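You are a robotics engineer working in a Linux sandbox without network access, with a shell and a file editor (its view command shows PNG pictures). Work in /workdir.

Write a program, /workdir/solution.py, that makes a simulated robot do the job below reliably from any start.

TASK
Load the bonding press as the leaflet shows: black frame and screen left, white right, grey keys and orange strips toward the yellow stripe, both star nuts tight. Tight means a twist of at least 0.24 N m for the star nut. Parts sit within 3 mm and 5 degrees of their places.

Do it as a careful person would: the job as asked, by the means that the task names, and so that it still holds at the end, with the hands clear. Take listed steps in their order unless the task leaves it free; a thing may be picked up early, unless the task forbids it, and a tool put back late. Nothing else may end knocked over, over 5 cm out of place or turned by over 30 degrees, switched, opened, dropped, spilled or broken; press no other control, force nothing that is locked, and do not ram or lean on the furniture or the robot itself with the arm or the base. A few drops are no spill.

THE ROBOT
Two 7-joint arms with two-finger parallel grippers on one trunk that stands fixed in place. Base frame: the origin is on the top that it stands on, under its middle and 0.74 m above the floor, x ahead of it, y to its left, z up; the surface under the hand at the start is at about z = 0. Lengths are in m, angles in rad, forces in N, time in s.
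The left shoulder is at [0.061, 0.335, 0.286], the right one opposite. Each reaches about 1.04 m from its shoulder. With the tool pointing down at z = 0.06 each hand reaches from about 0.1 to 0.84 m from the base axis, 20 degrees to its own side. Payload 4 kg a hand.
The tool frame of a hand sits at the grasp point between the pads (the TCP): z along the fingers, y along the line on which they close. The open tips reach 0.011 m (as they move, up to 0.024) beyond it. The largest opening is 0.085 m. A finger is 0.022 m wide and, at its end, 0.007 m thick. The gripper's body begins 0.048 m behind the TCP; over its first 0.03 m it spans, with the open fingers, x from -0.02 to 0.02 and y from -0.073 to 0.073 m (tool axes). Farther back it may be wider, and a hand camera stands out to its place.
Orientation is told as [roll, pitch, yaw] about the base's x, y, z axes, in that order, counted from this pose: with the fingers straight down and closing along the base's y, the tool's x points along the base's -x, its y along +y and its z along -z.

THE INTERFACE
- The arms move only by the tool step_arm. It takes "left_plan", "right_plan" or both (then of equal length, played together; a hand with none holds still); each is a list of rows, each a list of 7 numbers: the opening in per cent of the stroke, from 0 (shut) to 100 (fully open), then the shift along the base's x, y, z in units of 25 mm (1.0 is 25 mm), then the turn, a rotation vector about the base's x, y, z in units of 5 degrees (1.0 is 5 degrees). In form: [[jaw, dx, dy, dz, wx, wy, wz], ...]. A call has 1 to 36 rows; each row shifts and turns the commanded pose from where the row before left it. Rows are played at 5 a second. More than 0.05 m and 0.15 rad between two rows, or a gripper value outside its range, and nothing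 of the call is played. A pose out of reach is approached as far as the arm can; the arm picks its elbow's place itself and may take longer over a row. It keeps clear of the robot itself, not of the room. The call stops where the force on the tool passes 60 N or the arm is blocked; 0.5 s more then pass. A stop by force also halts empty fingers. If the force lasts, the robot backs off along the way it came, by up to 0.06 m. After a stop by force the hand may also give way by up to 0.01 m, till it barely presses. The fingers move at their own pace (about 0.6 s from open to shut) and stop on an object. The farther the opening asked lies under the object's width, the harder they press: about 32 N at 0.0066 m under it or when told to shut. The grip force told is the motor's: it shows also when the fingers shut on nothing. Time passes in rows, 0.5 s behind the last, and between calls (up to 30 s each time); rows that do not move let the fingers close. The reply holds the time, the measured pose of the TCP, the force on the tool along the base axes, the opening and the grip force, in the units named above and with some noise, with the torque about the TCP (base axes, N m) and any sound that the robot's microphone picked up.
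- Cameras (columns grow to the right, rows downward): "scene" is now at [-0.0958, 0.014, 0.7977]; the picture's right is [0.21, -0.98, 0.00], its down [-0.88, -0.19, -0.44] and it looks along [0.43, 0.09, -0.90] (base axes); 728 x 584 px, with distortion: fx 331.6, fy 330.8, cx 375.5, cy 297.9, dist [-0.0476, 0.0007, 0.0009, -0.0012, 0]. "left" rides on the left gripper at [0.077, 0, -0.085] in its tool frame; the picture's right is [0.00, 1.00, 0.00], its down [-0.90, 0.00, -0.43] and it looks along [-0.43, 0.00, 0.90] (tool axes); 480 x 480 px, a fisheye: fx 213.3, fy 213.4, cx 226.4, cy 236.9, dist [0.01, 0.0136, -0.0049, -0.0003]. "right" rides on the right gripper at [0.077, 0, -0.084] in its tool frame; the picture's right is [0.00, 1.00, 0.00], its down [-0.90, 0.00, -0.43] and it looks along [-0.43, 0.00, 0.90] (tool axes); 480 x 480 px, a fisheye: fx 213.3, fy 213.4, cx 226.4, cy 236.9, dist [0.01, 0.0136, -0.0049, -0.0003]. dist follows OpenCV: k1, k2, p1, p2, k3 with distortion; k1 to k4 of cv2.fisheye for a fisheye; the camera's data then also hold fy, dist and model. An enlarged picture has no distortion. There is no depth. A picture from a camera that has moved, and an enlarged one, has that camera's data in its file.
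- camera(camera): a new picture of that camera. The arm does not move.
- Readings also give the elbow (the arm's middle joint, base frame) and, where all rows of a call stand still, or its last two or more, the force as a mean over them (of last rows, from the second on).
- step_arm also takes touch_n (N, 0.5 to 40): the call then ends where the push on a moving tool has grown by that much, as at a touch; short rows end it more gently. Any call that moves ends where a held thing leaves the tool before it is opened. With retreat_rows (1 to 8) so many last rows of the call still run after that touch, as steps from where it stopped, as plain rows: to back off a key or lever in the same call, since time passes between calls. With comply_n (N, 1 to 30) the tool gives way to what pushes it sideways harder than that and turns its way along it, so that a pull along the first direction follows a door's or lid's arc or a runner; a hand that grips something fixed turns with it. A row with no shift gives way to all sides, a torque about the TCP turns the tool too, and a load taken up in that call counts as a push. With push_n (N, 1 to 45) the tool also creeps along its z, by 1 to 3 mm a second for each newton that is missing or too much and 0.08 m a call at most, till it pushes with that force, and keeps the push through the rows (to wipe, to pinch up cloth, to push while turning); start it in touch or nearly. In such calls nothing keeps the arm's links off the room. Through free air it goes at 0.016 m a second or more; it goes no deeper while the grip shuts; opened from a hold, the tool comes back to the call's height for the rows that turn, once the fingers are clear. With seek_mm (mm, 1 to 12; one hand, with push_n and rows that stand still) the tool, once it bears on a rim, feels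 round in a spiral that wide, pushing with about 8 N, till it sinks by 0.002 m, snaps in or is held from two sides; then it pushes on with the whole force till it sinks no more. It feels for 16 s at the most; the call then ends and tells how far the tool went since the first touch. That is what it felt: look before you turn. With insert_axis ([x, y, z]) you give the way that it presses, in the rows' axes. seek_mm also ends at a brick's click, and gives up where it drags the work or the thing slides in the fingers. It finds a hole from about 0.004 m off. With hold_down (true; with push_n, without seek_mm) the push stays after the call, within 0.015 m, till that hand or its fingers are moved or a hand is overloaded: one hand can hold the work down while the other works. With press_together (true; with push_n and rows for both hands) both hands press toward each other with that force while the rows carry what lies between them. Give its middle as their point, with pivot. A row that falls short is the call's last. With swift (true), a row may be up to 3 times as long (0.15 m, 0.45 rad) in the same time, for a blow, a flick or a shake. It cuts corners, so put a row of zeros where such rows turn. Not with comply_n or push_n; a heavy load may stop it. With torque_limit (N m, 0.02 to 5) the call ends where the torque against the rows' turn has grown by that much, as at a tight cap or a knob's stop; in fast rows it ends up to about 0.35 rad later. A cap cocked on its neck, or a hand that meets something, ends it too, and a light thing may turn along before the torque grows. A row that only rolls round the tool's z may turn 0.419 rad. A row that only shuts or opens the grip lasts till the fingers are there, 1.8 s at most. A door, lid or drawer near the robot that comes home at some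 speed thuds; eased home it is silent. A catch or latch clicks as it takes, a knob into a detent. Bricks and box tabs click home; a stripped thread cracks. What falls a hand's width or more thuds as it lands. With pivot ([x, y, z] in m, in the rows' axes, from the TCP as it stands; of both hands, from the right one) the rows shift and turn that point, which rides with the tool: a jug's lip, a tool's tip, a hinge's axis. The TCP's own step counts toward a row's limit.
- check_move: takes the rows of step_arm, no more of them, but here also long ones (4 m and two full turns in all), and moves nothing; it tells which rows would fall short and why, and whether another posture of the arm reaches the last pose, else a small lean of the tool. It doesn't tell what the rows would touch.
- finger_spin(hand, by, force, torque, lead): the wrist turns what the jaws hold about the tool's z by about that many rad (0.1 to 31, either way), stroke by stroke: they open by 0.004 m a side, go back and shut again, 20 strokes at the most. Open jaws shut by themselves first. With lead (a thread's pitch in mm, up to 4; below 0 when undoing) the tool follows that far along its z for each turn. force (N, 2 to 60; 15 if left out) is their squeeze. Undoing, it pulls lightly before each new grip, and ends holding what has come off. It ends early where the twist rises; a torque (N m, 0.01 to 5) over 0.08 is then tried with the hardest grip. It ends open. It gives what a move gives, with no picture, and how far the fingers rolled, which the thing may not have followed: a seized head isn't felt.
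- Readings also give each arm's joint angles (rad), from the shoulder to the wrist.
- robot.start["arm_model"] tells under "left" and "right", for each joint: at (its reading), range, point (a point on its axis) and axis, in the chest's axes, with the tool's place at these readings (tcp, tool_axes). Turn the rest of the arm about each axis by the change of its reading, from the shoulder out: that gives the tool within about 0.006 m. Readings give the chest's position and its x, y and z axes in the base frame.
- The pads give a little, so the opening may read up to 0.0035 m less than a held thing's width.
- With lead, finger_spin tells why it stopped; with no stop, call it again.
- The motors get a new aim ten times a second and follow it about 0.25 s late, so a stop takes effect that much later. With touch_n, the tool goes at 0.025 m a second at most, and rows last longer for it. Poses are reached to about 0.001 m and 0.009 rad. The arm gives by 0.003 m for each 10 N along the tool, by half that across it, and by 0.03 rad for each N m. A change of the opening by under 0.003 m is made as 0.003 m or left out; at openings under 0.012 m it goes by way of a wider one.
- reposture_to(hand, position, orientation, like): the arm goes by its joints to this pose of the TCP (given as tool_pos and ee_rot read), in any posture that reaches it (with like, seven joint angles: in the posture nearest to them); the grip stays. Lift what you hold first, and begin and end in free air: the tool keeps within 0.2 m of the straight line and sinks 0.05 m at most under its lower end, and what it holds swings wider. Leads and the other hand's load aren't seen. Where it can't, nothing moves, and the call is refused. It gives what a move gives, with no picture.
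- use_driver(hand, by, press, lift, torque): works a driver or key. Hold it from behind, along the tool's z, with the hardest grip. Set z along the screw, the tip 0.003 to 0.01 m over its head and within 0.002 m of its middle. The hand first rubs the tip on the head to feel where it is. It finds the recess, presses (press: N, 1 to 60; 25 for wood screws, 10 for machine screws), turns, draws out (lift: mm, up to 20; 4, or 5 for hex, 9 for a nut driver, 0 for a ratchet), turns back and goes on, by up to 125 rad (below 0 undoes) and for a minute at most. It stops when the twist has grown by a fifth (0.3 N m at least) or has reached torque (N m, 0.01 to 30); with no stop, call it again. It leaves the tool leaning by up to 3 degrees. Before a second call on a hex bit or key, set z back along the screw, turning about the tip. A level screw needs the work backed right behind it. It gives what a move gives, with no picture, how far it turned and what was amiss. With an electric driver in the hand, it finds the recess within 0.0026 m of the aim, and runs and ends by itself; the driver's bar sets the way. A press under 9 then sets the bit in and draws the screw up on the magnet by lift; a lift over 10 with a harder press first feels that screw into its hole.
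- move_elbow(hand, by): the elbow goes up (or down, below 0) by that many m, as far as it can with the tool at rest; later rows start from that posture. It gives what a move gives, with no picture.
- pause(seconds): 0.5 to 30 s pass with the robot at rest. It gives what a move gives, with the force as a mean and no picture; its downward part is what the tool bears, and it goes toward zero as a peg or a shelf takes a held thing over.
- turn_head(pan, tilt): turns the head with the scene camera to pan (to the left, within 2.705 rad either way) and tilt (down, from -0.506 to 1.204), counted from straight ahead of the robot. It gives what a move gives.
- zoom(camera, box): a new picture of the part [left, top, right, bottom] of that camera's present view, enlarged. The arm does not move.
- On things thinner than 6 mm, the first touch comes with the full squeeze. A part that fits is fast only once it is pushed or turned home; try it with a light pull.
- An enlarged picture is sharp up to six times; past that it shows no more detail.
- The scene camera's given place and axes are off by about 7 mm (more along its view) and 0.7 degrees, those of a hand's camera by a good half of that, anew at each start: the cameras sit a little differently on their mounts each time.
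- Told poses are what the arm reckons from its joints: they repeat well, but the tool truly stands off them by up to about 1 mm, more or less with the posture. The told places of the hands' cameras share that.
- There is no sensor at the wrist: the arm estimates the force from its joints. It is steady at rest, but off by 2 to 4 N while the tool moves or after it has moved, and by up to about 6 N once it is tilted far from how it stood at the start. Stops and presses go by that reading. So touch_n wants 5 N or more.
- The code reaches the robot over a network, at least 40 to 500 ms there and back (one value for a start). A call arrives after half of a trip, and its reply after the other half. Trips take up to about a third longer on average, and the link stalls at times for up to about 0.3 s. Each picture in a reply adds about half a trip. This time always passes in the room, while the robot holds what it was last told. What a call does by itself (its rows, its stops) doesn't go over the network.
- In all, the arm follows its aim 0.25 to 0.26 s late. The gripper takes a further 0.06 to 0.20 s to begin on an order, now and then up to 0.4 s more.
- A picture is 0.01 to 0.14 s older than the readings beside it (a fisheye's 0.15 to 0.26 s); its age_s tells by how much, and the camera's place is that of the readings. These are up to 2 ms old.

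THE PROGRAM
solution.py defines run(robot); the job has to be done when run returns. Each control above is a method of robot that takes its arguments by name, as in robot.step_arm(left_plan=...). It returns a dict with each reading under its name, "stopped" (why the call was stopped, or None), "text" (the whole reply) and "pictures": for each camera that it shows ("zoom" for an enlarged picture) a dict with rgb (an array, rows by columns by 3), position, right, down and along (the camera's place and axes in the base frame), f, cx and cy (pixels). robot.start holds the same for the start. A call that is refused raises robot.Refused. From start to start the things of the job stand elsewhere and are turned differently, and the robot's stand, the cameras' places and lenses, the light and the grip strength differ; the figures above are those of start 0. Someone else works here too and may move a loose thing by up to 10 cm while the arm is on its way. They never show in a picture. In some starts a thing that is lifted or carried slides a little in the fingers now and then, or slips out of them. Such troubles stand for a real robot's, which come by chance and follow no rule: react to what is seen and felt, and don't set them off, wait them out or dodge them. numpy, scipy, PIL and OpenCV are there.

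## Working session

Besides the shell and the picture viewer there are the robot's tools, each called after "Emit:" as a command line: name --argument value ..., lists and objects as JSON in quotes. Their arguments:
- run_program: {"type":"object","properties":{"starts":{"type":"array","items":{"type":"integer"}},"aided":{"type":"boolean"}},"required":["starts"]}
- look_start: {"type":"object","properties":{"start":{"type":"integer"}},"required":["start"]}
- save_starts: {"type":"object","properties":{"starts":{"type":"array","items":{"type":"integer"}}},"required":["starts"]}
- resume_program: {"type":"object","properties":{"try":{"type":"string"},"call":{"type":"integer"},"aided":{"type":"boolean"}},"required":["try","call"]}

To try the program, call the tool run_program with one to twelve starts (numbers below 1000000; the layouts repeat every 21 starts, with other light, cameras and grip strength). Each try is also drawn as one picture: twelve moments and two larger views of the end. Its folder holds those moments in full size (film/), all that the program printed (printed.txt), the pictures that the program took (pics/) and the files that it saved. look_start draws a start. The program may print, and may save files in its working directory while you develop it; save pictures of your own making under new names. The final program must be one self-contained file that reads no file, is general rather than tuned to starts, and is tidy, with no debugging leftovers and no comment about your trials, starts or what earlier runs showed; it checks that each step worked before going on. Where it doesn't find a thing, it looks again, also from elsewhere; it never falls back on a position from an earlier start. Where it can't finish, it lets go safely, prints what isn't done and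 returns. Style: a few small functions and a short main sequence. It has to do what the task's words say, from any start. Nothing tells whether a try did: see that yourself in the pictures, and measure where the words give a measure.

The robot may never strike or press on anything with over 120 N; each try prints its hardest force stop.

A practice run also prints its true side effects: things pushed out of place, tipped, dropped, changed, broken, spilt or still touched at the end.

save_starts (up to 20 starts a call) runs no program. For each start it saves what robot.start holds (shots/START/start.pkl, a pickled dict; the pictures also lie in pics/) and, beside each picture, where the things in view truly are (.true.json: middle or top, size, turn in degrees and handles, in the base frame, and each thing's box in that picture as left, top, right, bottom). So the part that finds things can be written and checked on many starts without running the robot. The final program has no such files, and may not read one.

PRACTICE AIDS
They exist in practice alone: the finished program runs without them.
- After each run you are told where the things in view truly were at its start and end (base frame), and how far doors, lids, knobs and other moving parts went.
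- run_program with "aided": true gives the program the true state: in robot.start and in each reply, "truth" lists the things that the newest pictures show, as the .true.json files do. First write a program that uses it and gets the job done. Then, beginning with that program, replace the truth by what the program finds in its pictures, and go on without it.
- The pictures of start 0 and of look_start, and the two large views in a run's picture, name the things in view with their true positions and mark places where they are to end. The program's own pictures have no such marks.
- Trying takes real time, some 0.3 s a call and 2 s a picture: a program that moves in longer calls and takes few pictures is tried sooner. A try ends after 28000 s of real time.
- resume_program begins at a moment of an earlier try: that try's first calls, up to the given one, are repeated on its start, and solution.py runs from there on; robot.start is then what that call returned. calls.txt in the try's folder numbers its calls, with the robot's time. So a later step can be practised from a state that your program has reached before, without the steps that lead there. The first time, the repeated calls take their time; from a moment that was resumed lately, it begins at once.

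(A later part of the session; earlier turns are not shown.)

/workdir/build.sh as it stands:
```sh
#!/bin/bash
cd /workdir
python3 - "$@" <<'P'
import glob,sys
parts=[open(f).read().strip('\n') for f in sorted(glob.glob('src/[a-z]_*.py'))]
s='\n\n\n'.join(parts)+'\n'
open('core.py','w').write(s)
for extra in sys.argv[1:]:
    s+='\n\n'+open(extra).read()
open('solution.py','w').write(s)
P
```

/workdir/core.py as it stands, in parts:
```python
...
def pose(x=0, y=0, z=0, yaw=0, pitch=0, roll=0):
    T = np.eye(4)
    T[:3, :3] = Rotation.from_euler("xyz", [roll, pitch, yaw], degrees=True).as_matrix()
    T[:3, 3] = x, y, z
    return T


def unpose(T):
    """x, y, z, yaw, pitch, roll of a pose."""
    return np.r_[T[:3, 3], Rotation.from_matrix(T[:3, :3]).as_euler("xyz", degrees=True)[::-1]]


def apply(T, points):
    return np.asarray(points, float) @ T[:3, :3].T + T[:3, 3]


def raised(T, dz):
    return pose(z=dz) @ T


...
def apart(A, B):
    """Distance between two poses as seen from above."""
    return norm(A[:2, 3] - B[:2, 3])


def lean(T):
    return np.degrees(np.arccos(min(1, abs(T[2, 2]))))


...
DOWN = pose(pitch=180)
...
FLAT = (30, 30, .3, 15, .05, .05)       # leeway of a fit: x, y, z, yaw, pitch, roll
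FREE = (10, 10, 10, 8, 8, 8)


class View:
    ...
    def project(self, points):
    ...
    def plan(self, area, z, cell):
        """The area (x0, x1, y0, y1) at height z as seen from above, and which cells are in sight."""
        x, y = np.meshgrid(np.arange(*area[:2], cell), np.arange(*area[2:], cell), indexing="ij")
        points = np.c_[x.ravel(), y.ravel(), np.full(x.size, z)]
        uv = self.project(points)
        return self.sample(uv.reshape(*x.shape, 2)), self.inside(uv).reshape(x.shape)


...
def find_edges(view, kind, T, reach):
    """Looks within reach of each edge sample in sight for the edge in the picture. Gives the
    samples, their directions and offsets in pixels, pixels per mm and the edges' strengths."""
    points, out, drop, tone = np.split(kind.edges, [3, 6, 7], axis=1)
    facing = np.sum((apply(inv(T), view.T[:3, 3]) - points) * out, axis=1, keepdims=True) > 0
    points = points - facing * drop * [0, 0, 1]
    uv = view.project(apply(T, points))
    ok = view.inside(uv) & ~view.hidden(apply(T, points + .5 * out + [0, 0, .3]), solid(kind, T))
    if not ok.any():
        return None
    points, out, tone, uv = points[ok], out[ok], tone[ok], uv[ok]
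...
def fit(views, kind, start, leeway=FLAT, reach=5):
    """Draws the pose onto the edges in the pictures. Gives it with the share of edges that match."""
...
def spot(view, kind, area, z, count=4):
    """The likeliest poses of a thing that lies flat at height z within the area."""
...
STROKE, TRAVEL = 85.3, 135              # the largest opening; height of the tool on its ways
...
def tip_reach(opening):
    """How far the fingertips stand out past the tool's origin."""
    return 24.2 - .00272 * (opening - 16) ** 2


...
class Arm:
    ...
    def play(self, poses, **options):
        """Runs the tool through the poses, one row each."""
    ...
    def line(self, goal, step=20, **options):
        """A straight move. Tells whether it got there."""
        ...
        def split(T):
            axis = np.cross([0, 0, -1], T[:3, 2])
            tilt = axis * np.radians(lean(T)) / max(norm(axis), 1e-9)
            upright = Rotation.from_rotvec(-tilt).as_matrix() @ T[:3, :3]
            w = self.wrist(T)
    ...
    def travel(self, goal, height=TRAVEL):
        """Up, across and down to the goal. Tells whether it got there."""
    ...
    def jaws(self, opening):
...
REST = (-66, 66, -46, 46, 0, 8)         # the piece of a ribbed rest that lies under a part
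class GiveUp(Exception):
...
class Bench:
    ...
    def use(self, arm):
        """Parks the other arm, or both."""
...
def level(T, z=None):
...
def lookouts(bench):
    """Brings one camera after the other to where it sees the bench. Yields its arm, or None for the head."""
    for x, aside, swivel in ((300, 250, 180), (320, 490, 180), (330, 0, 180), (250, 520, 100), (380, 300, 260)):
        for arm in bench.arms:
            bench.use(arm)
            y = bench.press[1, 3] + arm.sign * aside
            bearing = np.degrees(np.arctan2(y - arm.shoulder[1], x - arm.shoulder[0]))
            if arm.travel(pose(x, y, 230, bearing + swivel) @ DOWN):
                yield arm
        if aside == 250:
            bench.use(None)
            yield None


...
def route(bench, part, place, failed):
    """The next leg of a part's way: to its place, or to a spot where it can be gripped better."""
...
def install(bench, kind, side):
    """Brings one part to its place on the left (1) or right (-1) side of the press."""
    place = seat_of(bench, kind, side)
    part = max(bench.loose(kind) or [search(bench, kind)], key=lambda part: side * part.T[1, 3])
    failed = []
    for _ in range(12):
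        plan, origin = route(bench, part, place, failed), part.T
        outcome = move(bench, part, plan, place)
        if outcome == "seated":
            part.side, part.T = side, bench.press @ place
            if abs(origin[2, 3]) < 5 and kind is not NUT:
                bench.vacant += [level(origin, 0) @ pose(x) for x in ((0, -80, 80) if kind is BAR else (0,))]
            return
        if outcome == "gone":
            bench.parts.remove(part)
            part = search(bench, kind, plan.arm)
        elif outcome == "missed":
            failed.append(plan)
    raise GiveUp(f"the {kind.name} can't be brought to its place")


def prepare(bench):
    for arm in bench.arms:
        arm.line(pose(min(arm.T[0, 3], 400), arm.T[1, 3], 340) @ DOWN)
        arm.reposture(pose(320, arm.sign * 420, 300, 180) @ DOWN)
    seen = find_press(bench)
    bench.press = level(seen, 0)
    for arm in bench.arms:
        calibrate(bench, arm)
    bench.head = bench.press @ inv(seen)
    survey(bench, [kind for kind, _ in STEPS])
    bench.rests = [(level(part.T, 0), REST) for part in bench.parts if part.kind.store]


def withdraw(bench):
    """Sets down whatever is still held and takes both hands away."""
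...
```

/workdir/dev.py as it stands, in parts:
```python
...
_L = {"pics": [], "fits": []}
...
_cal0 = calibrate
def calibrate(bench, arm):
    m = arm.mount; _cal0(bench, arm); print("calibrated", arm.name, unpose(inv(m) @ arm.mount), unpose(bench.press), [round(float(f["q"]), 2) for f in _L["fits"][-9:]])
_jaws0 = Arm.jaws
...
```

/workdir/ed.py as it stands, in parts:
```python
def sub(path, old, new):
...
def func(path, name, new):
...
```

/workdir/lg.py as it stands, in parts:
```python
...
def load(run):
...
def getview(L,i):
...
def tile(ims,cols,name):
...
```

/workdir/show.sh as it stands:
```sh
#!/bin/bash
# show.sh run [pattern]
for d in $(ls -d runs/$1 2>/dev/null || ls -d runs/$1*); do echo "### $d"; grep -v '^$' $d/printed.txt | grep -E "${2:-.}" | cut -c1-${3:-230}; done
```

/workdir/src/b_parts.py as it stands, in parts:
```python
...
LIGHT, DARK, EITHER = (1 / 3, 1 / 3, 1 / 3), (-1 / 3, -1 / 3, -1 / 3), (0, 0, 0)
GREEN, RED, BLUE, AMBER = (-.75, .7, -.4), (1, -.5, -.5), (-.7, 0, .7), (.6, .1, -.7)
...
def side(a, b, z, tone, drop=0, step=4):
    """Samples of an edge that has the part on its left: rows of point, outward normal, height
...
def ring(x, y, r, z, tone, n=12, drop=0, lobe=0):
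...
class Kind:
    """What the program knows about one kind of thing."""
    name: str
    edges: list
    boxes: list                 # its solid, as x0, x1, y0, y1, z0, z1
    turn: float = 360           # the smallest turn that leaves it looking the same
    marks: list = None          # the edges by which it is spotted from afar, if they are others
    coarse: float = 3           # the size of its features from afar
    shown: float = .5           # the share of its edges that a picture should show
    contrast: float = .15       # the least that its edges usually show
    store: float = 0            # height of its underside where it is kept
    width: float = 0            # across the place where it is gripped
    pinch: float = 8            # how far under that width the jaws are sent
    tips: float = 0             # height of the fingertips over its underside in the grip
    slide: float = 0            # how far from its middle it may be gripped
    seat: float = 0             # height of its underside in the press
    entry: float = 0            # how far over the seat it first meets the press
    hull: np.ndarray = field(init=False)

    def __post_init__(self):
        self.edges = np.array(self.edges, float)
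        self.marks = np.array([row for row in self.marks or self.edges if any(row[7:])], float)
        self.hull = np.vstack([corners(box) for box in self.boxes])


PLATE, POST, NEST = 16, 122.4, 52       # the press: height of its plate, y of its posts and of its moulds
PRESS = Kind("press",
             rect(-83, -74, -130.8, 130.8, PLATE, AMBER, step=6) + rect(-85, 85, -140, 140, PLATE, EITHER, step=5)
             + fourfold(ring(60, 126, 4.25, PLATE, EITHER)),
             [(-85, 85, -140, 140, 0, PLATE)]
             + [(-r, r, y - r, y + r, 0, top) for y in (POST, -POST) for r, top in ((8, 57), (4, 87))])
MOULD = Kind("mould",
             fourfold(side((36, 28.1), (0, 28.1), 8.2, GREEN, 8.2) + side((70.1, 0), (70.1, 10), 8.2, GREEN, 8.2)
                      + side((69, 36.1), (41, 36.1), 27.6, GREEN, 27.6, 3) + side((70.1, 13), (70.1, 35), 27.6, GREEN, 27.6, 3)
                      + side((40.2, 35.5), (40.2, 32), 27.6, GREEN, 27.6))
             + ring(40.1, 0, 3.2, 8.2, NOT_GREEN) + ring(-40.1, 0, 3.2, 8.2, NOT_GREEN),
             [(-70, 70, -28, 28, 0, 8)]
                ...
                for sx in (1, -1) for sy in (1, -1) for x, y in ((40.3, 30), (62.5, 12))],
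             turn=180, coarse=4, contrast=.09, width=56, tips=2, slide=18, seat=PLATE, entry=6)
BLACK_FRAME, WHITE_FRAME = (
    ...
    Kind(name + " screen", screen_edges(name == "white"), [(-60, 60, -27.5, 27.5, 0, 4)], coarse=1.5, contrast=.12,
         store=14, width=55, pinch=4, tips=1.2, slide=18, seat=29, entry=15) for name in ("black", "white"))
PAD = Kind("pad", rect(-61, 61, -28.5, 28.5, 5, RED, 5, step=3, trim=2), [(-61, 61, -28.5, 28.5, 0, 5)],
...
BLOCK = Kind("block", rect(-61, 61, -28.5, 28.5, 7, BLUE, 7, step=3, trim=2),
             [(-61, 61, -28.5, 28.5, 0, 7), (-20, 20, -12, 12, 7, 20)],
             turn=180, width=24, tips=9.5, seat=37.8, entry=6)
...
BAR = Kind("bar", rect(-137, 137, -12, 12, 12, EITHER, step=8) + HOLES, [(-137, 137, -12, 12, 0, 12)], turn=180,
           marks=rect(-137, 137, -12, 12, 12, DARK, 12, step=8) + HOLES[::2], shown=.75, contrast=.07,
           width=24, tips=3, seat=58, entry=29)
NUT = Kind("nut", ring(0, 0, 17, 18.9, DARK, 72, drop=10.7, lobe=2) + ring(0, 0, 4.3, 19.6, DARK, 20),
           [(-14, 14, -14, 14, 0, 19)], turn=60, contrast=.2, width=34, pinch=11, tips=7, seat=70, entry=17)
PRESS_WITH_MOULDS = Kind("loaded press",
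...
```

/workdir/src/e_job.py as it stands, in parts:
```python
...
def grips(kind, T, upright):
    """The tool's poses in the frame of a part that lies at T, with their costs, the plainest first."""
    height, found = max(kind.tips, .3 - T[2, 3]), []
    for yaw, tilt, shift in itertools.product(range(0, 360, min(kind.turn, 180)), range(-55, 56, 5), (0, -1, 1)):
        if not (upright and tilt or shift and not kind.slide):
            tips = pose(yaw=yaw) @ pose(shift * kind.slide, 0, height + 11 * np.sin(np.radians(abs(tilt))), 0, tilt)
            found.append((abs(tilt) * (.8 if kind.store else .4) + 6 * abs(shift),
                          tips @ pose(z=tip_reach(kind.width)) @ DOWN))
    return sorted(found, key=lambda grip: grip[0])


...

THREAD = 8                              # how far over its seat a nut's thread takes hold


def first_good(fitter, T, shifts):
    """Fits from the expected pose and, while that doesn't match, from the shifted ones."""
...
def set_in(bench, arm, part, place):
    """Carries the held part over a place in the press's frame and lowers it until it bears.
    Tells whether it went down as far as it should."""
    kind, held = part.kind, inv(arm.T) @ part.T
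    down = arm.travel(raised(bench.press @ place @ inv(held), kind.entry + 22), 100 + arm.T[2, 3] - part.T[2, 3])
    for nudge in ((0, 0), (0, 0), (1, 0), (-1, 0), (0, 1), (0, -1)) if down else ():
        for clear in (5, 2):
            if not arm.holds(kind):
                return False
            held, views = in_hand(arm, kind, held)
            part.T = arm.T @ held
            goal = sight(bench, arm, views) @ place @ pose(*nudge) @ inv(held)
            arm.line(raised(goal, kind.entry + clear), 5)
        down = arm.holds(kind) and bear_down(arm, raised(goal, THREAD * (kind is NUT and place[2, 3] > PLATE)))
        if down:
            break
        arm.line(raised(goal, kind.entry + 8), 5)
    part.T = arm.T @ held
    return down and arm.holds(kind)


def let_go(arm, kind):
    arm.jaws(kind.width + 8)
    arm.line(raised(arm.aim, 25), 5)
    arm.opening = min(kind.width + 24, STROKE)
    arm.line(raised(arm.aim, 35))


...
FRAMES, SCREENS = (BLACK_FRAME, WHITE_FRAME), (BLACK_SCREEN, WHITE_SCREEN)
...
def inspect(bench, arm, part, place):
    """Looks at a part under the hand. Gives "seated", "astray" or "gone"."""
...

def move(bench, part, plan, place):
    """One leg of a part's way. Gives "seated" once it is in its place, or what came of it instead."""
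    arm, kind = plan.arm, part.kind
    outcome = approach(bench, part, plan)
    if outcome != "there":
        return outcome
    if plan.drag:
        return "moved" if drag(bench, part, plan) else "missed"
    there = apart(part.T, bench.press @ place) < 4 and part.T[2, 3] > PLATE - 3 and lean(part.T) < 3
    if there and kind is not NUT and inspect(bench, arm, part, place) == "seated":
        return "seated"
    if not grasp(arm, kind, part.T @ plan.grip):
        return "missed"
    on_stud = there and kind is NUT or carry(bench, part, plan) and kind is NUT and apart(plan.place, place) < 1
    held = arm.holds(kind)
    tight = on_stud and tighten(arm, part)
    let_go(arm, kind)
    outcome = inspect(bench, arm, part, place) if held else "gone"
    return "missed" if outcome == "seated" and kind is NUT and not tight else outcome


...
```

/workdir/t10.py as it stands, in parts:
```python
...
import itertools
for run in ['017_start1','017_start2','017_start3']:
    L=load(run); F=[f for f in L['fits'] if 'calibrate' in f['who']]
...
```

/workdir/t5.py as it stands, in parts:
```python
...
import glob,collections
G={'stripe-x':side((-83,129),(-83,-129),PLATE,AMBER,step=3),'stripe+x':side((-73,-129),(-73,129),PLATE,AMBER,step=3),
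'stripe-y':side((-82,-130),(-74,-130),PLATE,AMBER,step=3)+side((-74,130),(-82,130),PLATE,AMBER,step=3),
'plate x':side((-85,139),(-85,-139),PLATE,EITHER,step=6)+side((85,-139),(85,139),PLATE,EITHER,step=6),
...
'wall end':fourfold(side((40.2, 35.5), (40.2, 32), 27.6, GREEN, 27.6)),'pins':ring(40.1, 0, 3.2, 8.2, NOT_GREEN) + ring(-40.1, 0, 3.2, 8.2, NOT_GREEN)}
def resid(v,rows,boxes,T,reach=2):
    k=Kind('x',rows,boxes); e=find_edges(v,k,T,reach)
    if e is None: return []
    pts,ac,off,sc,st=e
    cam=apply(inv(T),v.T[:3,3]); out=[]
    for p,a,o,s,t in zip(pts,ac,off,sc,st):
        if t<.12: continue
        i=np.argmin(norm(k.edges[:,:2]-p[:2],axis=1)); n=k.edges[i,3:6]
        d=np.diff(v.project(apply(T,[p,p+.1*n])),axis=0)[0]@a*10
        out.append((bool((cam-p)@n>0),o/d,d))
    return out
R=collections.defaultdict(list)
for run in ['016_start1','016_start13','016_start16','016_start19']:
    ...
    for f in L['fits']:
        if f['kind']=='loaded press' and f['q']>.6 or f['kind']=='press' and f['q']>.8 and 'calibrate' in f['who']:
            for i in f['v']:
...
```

```bash
cd /workdir && cat > t11.py <<'P'
from lg import *
import collections
exec('def resid'+open('t5.py').read().split('def resid')[1].split('R=collections')[0])
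G={'stripe-x':side((-83,129),(-83,-129),PLATE,AMBER,step=6),'stripe+x':side((-74,-129),(-74,129),PLATE,AMBER,step=6),
'stripe-y':side((-82,-130.8),(-75,-130.8),PLATE,AMBER,step=2),'stripe+y':side((-75,130.8),(-82,130.8),PLATE,AMBER,step=2),
'plate-x L':side((-85,139),(-85,0),PLATE,EITHER,step=6),'plate-x R':side((-85,0),(-85,-139),PLATE,EITHER,step=6),
'plate+x R':side((85,-139),(85,0),PLATE,EITHER,step=6),'plate+x L':side((85,0),(85,139),PLATE,EITHER,step=6),
'plate-y n':side((-84,-140),(0,-140),PLATE,EITHER,step=6),'plate-y f':side((0,-140),(84,-140),PLATE,EITHER,step=6),
'plate+y f':side((84,140),(0,140),PLATE,EITHER,step=6),'plate+y n':side((0,140),(-84,140),PLATE,EITHER,step=6)}
for sx in (1,-1):
  for sy in (1,-1):
    r=ring(60*sx,126*sy,4.25,PLATE,EITHER,16)
    for nm,ax,s in (('+x',3,1),('-x',3,-1),('+y',4,1),('-y',4,-1)): G[f'screw{sx:+d}{sy:+d} {nm}']=[e for e in r if e[ax]*s>.8]
R=collections.defaultdict(list); S=collections.defaultdict(list)
for run in ['017_start1','017_start2','017_start3']:
    L=load(run); F=[f for f in L['fits'] if 'calibrate' in f['who']]
    for a,f in zip(F[::3],F[2::3]):
        v=getview(L,a['v'][0]); vs=[getview(L,i) for i in f['v']]
        near=np.repeat(a['start'][:2,3],2)+[-40,40,-40,40]
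        T,q=max([fit([v],PRESS,T,(10,10,8,3,.02,.02)) for z in (-7,2) for T in spot(v,PRESS,near,z,1)],key=lambda f:f[1])
        T,q=fit(vs,PRESS,T,(3,3,3,1,.5,.5),2)
        for v in vs:
            for g,rows in G.items():
                for fc,r,d in resid(v,rows,PRESS.boxes,T,1.5): R[g].append(r)
                e=find_edges(v,Kind('x',rows,PRESS.boxes),T,.6)
                if e: S[g]+=list(e[4])
for k in R: print(k,len(R[k]),np.percentile(R[k],[25,50,75]),'strength',np.percentile(S[k],[25,50]))
P
python3 t11.py
```

```text
plate+x R 579 [-0.06 -0.    0.04] strength [0.38 0.48]
plate+x L 545 [-0.01  0.02  0.06] strength [0.48 0.61]
plate+y f 331 [-0.08  0.01  0.06] strength [0.21 0.23]
plate+y n 314 [-0.3  -0.13 -0.03] strength [0.24 0.27]
screw+1+1 -x 44 [-0.58 -0.41 -0.24] strength [0.08 0.11]
screw+1+1 +y 55 [-0.98 -0.59 -0.25] strength [0.08 0.12]
screw+1+1 -y 78 [0.01 0.29 0.43] strength [0.12 0.16]
stripe-x 1083 [0.02 0.12 0.47] strength [0.28 0.31]
stripe+x 1175 [-0.69 -0.32 -0.13] strength [0.24 0.28]
plate-x R 559 [-0.5  -0.34 -0.11] strength [0.53 0.58]
plate-y n 317 [-0.06 -0.01  0.07] strength [0.53 0.67]
plate-y f 316 [-0.09 -0.02  0.03] strength [0.25 0.33]
screw+1-1 +x 63 [0.05 0.21 0.36] strength [0.11 0.15]
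screw+1-1 -x 76 [-0.64 -0.29 -0.1 ] strength [0.12 0.15]
screw+1-1 +y 90 [0.06 0.2  0.36] strength [0.17 0.2 ]
screw+1-1 -y 75 [-0.49 -0.06  0.07] strength [0.14 0.16]
stripe+y 94 [-0.07  0.02  0.09] strength [0.33 0.35]
plate-x L 556 [-0.71 -0.5  -0.36] strength [0.28 0.38]
screw-1+1 +x 78 [-0.05  0.14  0.22] strength [0.13 0.19]
screw-1+1 +y 74 [-0.42 -0.22 -0.1 ] strength [0.11 0.17]
screw-1+1 -y 90 [-0.24 -0.03  0.17] strength [0.15 0.19]
stripe-y 92 [-0.19 -0.07  0.09] strength [0.25 0.27]
screw-1-1 +x 72 [-0.65 -0.33  0.05] strength [0.11 0.17]
screw-1-1 +y 96 [-0.11  0.09  0.37] strength [0.18 0.25]
screw-1-1 -y 66 [-0.86 -0.49 -0.2 ] strength [0.07 0.13]
screw+1+1 +x 23 [0.1  0.25 0.4 ] strength [0.07 0.1 ]
screw-1+1 -x 62 [-0.11 -0.01  0.07] strength [0.1  0.16]
screw-1-1 -x 47 [-0.05  0.1   0.9 ] strength [0.07 0.1 ]
```

```bash
cd /workdir && python3 - <<'P'
from ed import *
func(E,'calibrate','''
def press_sights(bench, arm):
    """Pictures of the press from three sides, each with the tool's pose and where the press's edges show."""
    bench.use(arm)
    sights, middle = [], bench.press[:2, 3]
    bearing = np.degrees(np.arctan2(*(middle - arm.shoulder[:2])[::-1]))
    for swivel in (90, 180, 270, 135, 225):
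        if len(sights) < 3 and arm.travel(pose(*middle, 190, bearing + swivel) @ pose(x=15) @ DOWN):
            view, near = arm.view(), np.repeat(middle, 2) + [-40, 40, -40, 40]
            guesses = [T for z in (-12, -6, 0, 6, 12) for T in spot(view, PRESS, near, z, 1)]
            T, _ = max((fit([view], PRESS, T, (10, 10, 8, 3, .02, .02)) for T in guesses), key=lambda f: f[1])
            T, match = fit([view], PRESS, T, (3, 3, 3, 1, .5, .5), 2)
            if match > .72:
                sights.append((arm, view, arm.T, view.project(apply(T, PRESS.edges[::4, :3]))))
    if len(sights) < 2:
        raise GiveUp(f"the {arm.name} camera doesn't show the press")
    return sights


def calibrate(bench):
    """Finds the press's pose and the cameras' true seats on the hands."""
    def unpack(x):
        mounts = {arm: arm.mount @ pose(*shift) for arm, shift in zip(bench.arms, x[3:].reshape(2, 6))}
        return bench.press @ pose(x[0], x[1], 0, x[2]), mounts

    def misses(x):
        press, mounts = unpack(x)
        for arm, view, tool, _ in sights:
            view.T = tool @ mounts[arm]
        points = apply(press, PRESS.edges[::4, :3])
        return np.concatenate([(view.project(points) - uv).ravel() for _, view, _, uv in sights]
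                              + [x[3:] / np.tile([4, 4, 4, .4, .4, .4], 2)])

    sights = [sight for arm in bench.arms for sight in press_sights(bench, arm)]
    bench.press, mounts = unpack(least_squares(misses, np.zeros(15)).x)
    for arm in bench.arms:
        arm.mount = mounts[arm]
''')
sub(E,'''    for arm in bench.arms:
        calibrate(bench, arm)
''','''    calibrate(bench)
''')
sub(E,'''    bench.rests = [(level(part.T, 0), REST) for part in bench.parts if part.kind.store]
''','''    bench.rests = [(level(part.T, 0), REST) for part in bench.parts if part.kind.store]
    bench.vacant = ([level(part.T, 0) for part in bench.parts if part.kind in (MOULD, BLOCK)]
                    + [bench.press @ pose(135, y, 0, 90) for y in (-90, 0, 90)])
''')
sub(E,'''        plan, origin = route(bench, part, place, failed), part.T
''','''        plan = route(bench, part, place, failed)
''')
sub(E,'''            if abs(origin[2, 3]) < 5 and kind is not NUT:
                bench.vacant += [level(origin, 0) @ pose(x) for x in ((0, -80, 80) if kind is BAR else (0,))]
''','')
sub(B,'width=55, pinch=4, tips=1.2,','width=55, pinch=4, tips=-1,')
sub(C,'''FREE = (10, 10, 10, 8, 8, 8)
''','')
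sub('dev.py','''def calibrate(bench, arm):
    m = arm.mount; _cal0(bench, arm); print("calibrated", arm.name, unpose(inv(m) @ arm.mount), unpose(bench.press), [round(float(f["q"]), 2) for f in _L["fits"][-9:]])''',
'''def calibrate(bench):
    ms = [a.mount for a in bench.arms]; _cal0(bench); print("calibrated", *[unpose(inv(m) @ a.mount).round(1) for m, a in zip(ms, bench.arms)], unpose(bench.press)[[0, 1, 3]], [round(float(f["q"]), 2) for f in _L["fits"] if f["reach"] == 2])''')
P
./build.sh dev.py; ./show.sh 017_start3 . 170 | awk '/== white screen/,/== pad/' | grep -E "look_at|jaws|touch|STOP|route" | head -40; cat tplan.py
```

```text
 [396] route <white screen [379.04 382.83  14.04   8.5    0.    -0.  ]> -> <left cost 2 grip [  0.     0.    21.26 180.    -0.     0.  ] to [  0.76 -52.04  29.     0.04]>
 [401] look_at <white screen [379.03 383.55  14.06   8.48   0.    -0.  ]> -> view q=1.00/1 #112 truth [379 383  16] -81.0 t0
 [404] look_at <white screen [379.2  383.74  14.14   8.48   0.02   0.  ]> -> view q=0.98/1 #113 truth [379 383  16] -81.0 t0
      jaws 51: width 50.8 squeeze 0.1 z 38.3 F [-1.3, -1.4, 4.9] tq before 0.06
      jaws 65: width 64.8 squeeze 0.0 z 38.5 F [-0.6, -0.3, -0.3] tq before -0.1
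 [408] route <white screen [379.2  383.74  14.14   8.48   0.02   0.  ]> -> <left cost 14 grip [  0.     0.    21.26 180.    -0.     0.  ] to [  0.76 -52.04  29.     0.04]
 [413] look_at <white screen [378.97 384.03  13.98   8.44   0.01  -0.  ]> -> view q=0.99/1 #114 truth [379 384  16] -81.0 t0
 [416] look_at <white screen [379.33 384.29  14.09   8.48  -0.02  -0.  ]> -> view q=0.97/1 #115 truth [379 384  16] -81.0 t0
      jaws 51: width 51.2 squeeze 0.9 z 38.0 F [-1.3, 0.5, 5.8] tq before 0.04
      jaws 65: width 64.8 squeeze 0.0 z 38.3 F [-1.1, 0.9, 1.5] tq before -0.01
 [420] route <white screen [379.33 384.29  14.09   8.48  -0.02  -0.  ]> -> <left cost 26 grip [  0.     0.    21.26 180.    -0.     0.  ] to [  0.76 -52.04  29.     0.04]
 [425] look_at <white screen [378.83 385.07  14.     8.47   0.    -0.01]> -> view q=1.00/1 #116 truth [378 385  16] -81.0 t0
 [428] look_at <white screen [379.06 384.83  14.1    8.38  -0.03   0.  ]> -> view q=0.96/1 #117 truth [378 385  16] -81.0 t0
      jaws 51: width 51.2 squeeze 1.0 z 37.5 F [0.0, -1.2, 6.0] tq before 0.15
      jaws 65: width 65.2 squeeze 0.0 z 37.7 F [-0.2, 0.4, -0.2] tq before -0.06
 [432] route <white screen [379.06 384.83  14.1    8.38  -0.03   0.  ]> -> <left cost 38 grip [  0.     0.    21.26 180.    -0.     0.  ] to [  0.76 -52.04  29.     0.04]
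 [437] look_at <white screen [378.93 383.17  14.08   8.57  -0.02  -0.01]> -> view q=1.00/1 #118 truth [379 383  16] -81.0 t0
 [440] look_at <white screen [379.14 383.41  14.07   8.7   -0.    -0.  ]> -> view q=0.98/1 #119 truth [379 383  16] -81.0 t0
      jaws 51: width 51.2 squeeze 0.1 z 37.8 F [-2.4, -0.8, 5.6] tq before 0.2
      jaws 65: width 65.2 squeeze 0.2 z 38.0 F [-1.4, -1.0, 0.8] tq before 0.04
 [444] route <white screen [379.14 383.41  14.07   8.7   -0.    -0.  ]> -> <left cost 50 grip [  0.     0.    21.26 180.    -0.     0.  ] to [  0.76 -52.04  29.     0.04]
 [449] look_at <white screen [379.3  383.19  14.04   8.7   -0.01   0.  ]> -> view q=1.00/1 #120 truth [379 383  16] -81.0 t0
 [452] look_at <white screen [379.3  383.37  14.13   8.73  -0.03  -0.01]> -> view q=0.97/1 #121 truth [379 383  16] -81.0 t0
      jaws 51: width 51.6 squeeze 1.3 z 37.8 F [-1.4, -0.3, 5.9] tq before 0.0
      jaws 65: width 65.2 squeeze 0.1 z 38.1 F [-0.8, -0.8, -0.5] tq before -0.04
 [456] route <white screen [379.3  383.37  14.13   8.73  -0.03  -0.01]> -> <left cost 62 grip [  0.     0.    21.26 180.    -0.     0.  ] to [  0.76 -52.04  29.     0.04]
 [461] look_at <white screen [379.35 383.19  13.93   8.57  -0.    -0.  ]> -> view q=1.00/1 #122 truth [379 383  16] -81.0 t0
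 [464] look_at <white screen [379.33 383.63  14.01   8.67  -0.01   0.  ]> -> view q=0.99/1 #123 truth [379 383  16] -81.0 t0
      jaws 51: width 51.2 squeeze 1.1 z 37.7 F [-1.0, -2.4, 7.0] tq before 0.07
      jaws 65: width 64.8 squeeze 0.0 z 38.1 F [-2.8, -1.6, 0.6] tq before -0.04
 [469] route <white screen [379.33 383.63  14.01   8.67  -0.01   0.  ]> -> <left cost 74 grip [  0.     0.    21.26 180.    -0.     0.  ] to [  0.76 -52.04  29.     0.04]
 [474] look_at <white screen [379.75 382.77  13.96   8.41  -0.01  -0.01]> -> view q=0.99/1 #124 truth [379 382  16] -81.0 t0
 [477] look_at <white screen [379.82 382.88  13.98   8.5   -0.02  -0.  ]> -> view q=0.95/1 #125 truth [379 382  16] -81.0 t0
      jaws 51: width 51.2 squeeze 0.4 z 38.0 F [-0.7, -0.1, 5.5] tq before -0.03
      jaws 65: width 65.2 squeeze 0.1 z 38.2 F [-0.7, -1.1, 0.4] tq before -0.22
 [481] route <white screen [379.82 382.88  13.98   8.5   -0.02  -0.  ]> -> <right cost 44 grip [-10.03   0.    24.07   0.   -30.     0.  ] to [ -14.75 -503.5     0.    14
 [487] look_at <white screen [378.77 382.81  14.53   8.6    0.02   0.03]> -> view q=0.99/1 #126 truth [379 383  16] -82.0 t0
 [490] look_at <white screen [378.79 382.84  14.34   8.59   0.05  -0.  ]> -> view q=0.96/1 #127 truth [379 383  16] -82.0 t0
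      jaws 51: width 54.8 squeeze 19.1 z 38.9 F [-1.4, 0.3, 2.5] tq before -0.01
      touch [701.8, 507] 9 stopped in row 20  of 20 z 0.0245 [-3.9, -0.4, 1.2] bear_down
import pickle, json, time
from lg import *
from tv import truth
class R:
    def __init__(s,st): s.start=st
    def camera(s,camera): return s.start
for s in map(int,sys.argv[1:]):
    st=pickle.load(open(f'shots/{s}/start.pkl','rb')); b=Bench(R(st))
    v=View(st['pictures']['scene'])
    T,q=max((fit([v],PRESS,T,(30,30,10,15,.3,.3)) for T in spot(v,PRESS,(150,420,-400,400),0,4)),key=lambda f:f[1])
    b.press=pose(208 if s==13 else 258,round(T[1,3]/50)*50); b.parts=[Part(k,T) for k,T in truth(s)]
    b.rests=[(level(part.T, 0), REST) for part in b.parts if part.kind.store]
    out=f'{s} press {unpose(b.press)[[0,1,3]].round()} q {q:.2f} n={len(b.parts)}: '; t0=time.time()
    for kind,side in STEPS:
        if not b.loose(kind): out+=f' ?{kind.name}'; 
        place=pose(0, side * (POST if kind is NUT else NEST), kind.seat, 90 * (kind is BAR))
        part=max(b.loose(kind) or [Part(kind,b.press@place)], key=lambda part: side * part.T[1, 3]); origin=part.T
        try:
            for leg in range(3):
                p=route(b,part,place,[]); direct=apart(p.place,place)<1 and abs(wrap(unpose(inv(place)@p.place)[3],kind.turn))<1
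                tilt=unpose(p.grip@DOWN)[4]; sh=apply(p.grip,[0,0,tip_reach(kind.width)])[0]
                if p.cost>18 or abs(tilt)>15 or not direct: out+=f' | {kind.name}{side} {p.arm.name[0]} c{p.cost:.0f} t{tilt:.0f} s{sh:.0f}'+('' if direct else ' DRAG' if p.drag else ' RELAY')
                part.T=b.press@p.place
                if direct: break
        except GiveUp as e: out+=f' | !!! {e} {unpose(part.T)[:4]}'
        part.side=side; part.T=b.press@place
        if abs(origin[2,3])<5 and kind is not NUT: b.vacant += [level(origin, 0) @ pose(x) for x in ((0, -80, 80) if kind is BAR else (0,))]
    print(out, '%.0fs'%(time.time()-t0))
```

```bash
cd /workdir && python3 - <<'P'
from ed import *
sub(B,'''    entry: float = 0            # how far over the seat it first meets the press
''','''    entry: float = 0            # how far over the seat it first meets the press
    early: float = 0            # how far over the seat the hand's way down ends
''')
sub(B,'slide=18, seat=29, entry=15)','slide=18, seat=29, entry=15, early=2.4)')
sub(B,'tips=7, seat=70, entry=17)','tips=7, seat=70, entry=17, early=8)')
sub(B,'width=56, tips=2,','width=56, tips=1,')
sub(E,'''THREAD = 8                              # how far over its seat a nut's thread takes hold


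''','')
sub(E,'max(kind.tips, .3 - T[2, 3])','max(kind.tips, -.3 - T[2, 3])')
func(E,'bear_down','''
def spiral(arm, centre, radius):
    """Feels round the centre, inward from the radius."""
    turns = [pose(radius * t * np.cos(20 * t), radius * t * np.sin(20 * t)) for t in np.linspace(1, .15, 32)]
    arm.play([centre, *(shift @ centre for shift in turns), centre])


def bear_down(arm, goal):
    """Lowers the tool until it bears, and feels round under a light push if that comes too soon.
    Tells whether it got down to the goal."""
    arm.line(raised(goal, -2), 1, touch_n=9)
    if arm.T[2, 3] - goal[2, 3] > 1.5:
        spiral(arm, raised(goal, arm.T[2, 3] - goal[2, 3] - 3), 2.5)
        arm.line(raised(goal, -2), 1, touch_n=9)
    return arm.T[2, 3] - goal[2, 3] < 2.5
''')
sub(E,'''raised(goal, THREAD * (kind is NUT and place[2, 3] > PLATE)))''','''raised(goal, early))''')
sub(E,'''    kind, held = part.kind, inv(arm.T) @ part.T
    down = arm.travel(''','''    kind, held = part.kind, inv(arm.T) @ part.T
    early = kind.early if place[2, 3] > PLATE else max(0, -kind.tips)
    down = arm.travel(''')
sub(E,'''def move(bench, part, plan, place):''','''def near(bench, part, place):
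    """Whether the part lies about where it belongs, however it is turned."""
    seat = bench.press @ place
    return apart(part.T, seat) < 4 and abs(part.T[2, 3] - seat[2, 3]) < 4 + part.kind.early and lean(part.T) < 4


def finish(bench, part, plan, place):
    """Inspects a part. A screen is rubbed into its frame with the shut fingertips."""
    arm, kind = plan.arm, part.kind
    outcome = inspect(bench, arm, part, place)
    if kind in SCREENS and outcome != "gone" and near(bench, part, place):
        touch = raised(part.T @ plan.grip @ pose(z=tip_reach(kind.width) - tip_reach(0)), 4 - kind.tips)
        arm.jaws(0)
        arm.line(raised(touch, 6))
        arm.line(raised(touch, -2.5), 1, touch_n=12)
        spiral(arm, arm.aim, 4)
        back_off(arm, kind)
        outcome = inspect(bench, arm, part, place)
    return outcome


def move(bench, part, plan, place):''')
sub(E,'''    there = apart(part.T, bench.press @ place) < 4 and part.T[2, 3] > PLATE - 3 and lean(part.T) < 3
    if there and kind is not NUT and inspect(bench, arm, part, place) == "seated":''','''    there = near(bench, part, place)
    if there and kind is not NUT and finish(bench, part, plan, place) == "seated":''')
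sub(E,'''    let_go(arm, kind)
    outcome = inspect(bench, arm, part, place) if held else "gone"''','''    arm.jaws(kind.width + 8)
    back_off(arm, kind)
    outcome = finish(bench, part, plan, place) if held else "gone"''')
func(E,'let_go','''
def back_off(arm, kind):
    arm.line(raised(arm.aim, 25), 5)
    arm.opening = min(kind.width + 24, STROKE)
    arm.line(raised(arm.aim, 35))
''')
sub('tplan.py','''        if abs(origin[2,3])<5 and kind is not NUT: b.vacant += [level(origin, 0) @ pose(x) for x in ((0, -80, 80) if kind is BAR else (0,))]
''','')
sub('tplan.py','''    out=f''','''    b.vacant = ([level(part.T, 0) for part in b.parts if part.kind in (MOULD, BLOCK)] + [b.press @ pose(135, y, 0, 90) for y in (-90, 0, 90)])
    out=f''')
P
./build.sh dev.py; sed -n '/^def move/,/^def install/p' src/e_job.py; python3 tplan.py $(seq 0 19) 2>&1 | cut -c1-420
```

```text
def move(bench, part, plan, place):
    """One leg of a part's way. Gives "seated" once it is in its place, or what came of it instead."""
    arm, kind = plan.arm, part.kind
    outcome = approach(bench, part, plan)
    if outcome != "there":
        return outcome
    if plan.drag:
        return "moved" if drag(bench, part, plan) else "missed"
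    there = near(bench, part, place)
    if there and kind is not NUT and finish(bench, part, plan, place) == "seated":
        return "seated"
    if not grasp(arm, kind, part.T @ plan.grip):
        return "missed"
    on_stud = there and kind is NUT or carry(bench, part, plan) and kind is NUT and apart(plan.place, place) < 1
    held = arm.holds(kind)
    tight = on_stud and tighten(arm, part)
    arm.jaws(kind.width + 8)
    back_off(arm, kind)
    outcome = finish(bench, part, plan, place) if held else "gone"
    return "missed" if outcome == "seated" and kind is NUT and not tight else outcome


def install(bench, kind, side):
0 press [258. 150.   0.] q 0.97 n=13:  | mould1 l c8 t-15 s0 | mould-1 r c9 t-20 s-0 | black frame1 l c17 t-20 s-0 | white frame-1 l c19 t-10 s0 | pad-1 r c18 t-20 s-0 | nut1 l c0 t-0 s-0 RELAY 3s
1 press [258. 150.   0.] q 0.97 n=13:  | mould-1 r c11 t-25 s-0 | black frame1 l c24 t-30 s-0 | white frame-1 l c35 t-10 s-18 | bar0 l c0 t-0 s0 DRAG | nut1 l c0 t-0 s-0 RELAY | nut-1 r c10 t15 s-0 RELAY 5s
2 press [ 258. -150.    0.] q 0.97 n=13:  | mould1 l c11 t-25 s-0 | white frame-1 l c28 t-15 s0 | pad1 l c22 t-0 s18 | pad-1 r c20 t-20 s-0 | nut-1 r c0 t-0 s-0 RELAY 2s
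3 press [258. 150.   0.] q 0.96 n=13:  | mould-1 r c9 t-20 s0 | black frame1 l c17 t-20 s-0 | white frame-1 l c25 t-10 s0 | nut1 l c0 t-0 s-0 RELAY 3s
4 press [258. -50.   0.] q 0.95 n=13:  | white frame-1 l c16 t-15 s0 | pad-1 r c16 t-20 s-0 | nut1 l c4 t-10 s0 RELAY 2s
5 press [258.  50.   0.] q 0.97 n=13:  | mould1 l c8 t-20 s0 | mould-1 r c12 t-25 s-0 | white frame-1 l c44 t-15 s-18 | pad-1 r c22 t-25 s-0 | block1 r c4 t-0 s-0 DRAG | bar0 l c0 t-0 s0 DRAG 4s
6 press [258. 150.   0.] q 0.98 n=13:  | mould-1 r c11 t-25 s-0 | black frame1 l c20 t-25 s-0 | white frame-1 l c24 t-10 s0 | pad-1 r c25 t-30 s-0 | bar0 r c0 t-0 s0 DRAG | nut1 l c0 t-0 s0 RELAY 4s
7 press [ 258. -150.    0.] q 0.95 n=13:  | mould1 l c11 t-25 s0 | white frame-1 l c28 t-15 s0 | pad1 r c23 t-25 s-0 | pad-1 r c16 t-20 s-0 | nut-1 r c0 t-0 s0 RELAY 2s
8 press [ 258. -150.    0.] q 0.94 n=13:  | mould1 l c9 t-20 s-0 | white frame-1 l c36 t-20 s0 | pad1 r c22 t-25 s-0 | pad-1 r c16 t-20 s-0 | nut-1 r c0 t-0 s-0 RELAY 2s
9 press [258. -50.   0.] q 0.95 n=13:  | mould1 l c12 t-30 s0 | white frame-1 l c31 t-20 s0 | pad-1 r c22 t-25 s-0 1s
10 press [258.  50.   0.] q 0.96 n=13:  | white frame-1 l c21 t-10 s0 | pad-1 r c20 t-25 s-0 | nut1 l c3 t5 s-0 RELAY | nut-1 r c7 t-15 s0 RELAY 5s
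11 press [258. -50.   0.] q 0.96 n=13:  | mould1 l c7 t-15 s-0 | mould-1 r c7 t-15 s-0 | white frame-1 l c20 t-15 s0 | pad-1 r c17 t-20 s-0 | nut1 l c14 t-35 s-0 RELAY | nut-1 r c8 t15 s-0 RELAY 5s
12 press [258. 150.   0.] q 0.96 n=13:  | mould-1 r c13 t-30 s-0 | black frame1 l c17 t-20 s-0 | white frame-1 l c21 t-10 s0 | pad-1 r c13 t-15 s-0 | nut1 l c8 t15 s-0 RELAY 3s
13 press [208. 100.   0.] q 0.98 n=13:  | mould1 l c6 t-15 s-0 | mould-1 r c7 t-15 s-0 | white frame-1 l c22 t-25 s0 RELAY | black screen1 l c19 t5 s0 | pad1 r c14 t-15 s-0 | nut1 l c0 t-0 s0 RELAY 4s
14 press [258.  50.   0.] q 0.96 n=13:  | mould-1 r c11 t-25 s0 | white frame-1 l c34 t-15 s0 1s
15 press [258.  50.   0.] q 0.94 n=13:  | mould1 l c7 t-15 s-0 | mould-1 r c7 t-15 s-0 | white frame-1 l c34 t-15 s0 | pad-1 r c25 t-30 s-0 1s
16 press [258. 150.   0.] q 0.97 n=13:  | mould-1 r c31 t-45 s18 | black frame1 l c13 t-15 s-0 | pad-1 r c13 t-15 s-0 | nut1 l c0 t-0 s0 RELAY 3s
17 press [258. 150.   0.] q 0.97 n=13:  | black frame1 l c13 t-15 s-0 | pad-1 r c15 t-15 s-0 | bar0 r c0 t-0 s0 DRAG | nut1 l c0 t-0 s0 RELAY 4s
18 press [ 258. -150.    0.] q 0.97 n=13:  | mould1 l c10 t-25 s-0 | white frame-1 l c36 t-20 s0 | pad-1 r c17 t-20 s-0 | nut-1 r c4 t10 s0 RELAY 2s
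19 press [258. -50.   0.] q 0.96 n=13:  | white frame-1 l c18 t-15 s0 | pad-1 r c14 t-15 s-0 | block-1 r c1 t-0 s0 DRAG | block-1 r c17 t-40 s0 | nut-1 r c15 t-30 s0 RELAY 4s
```

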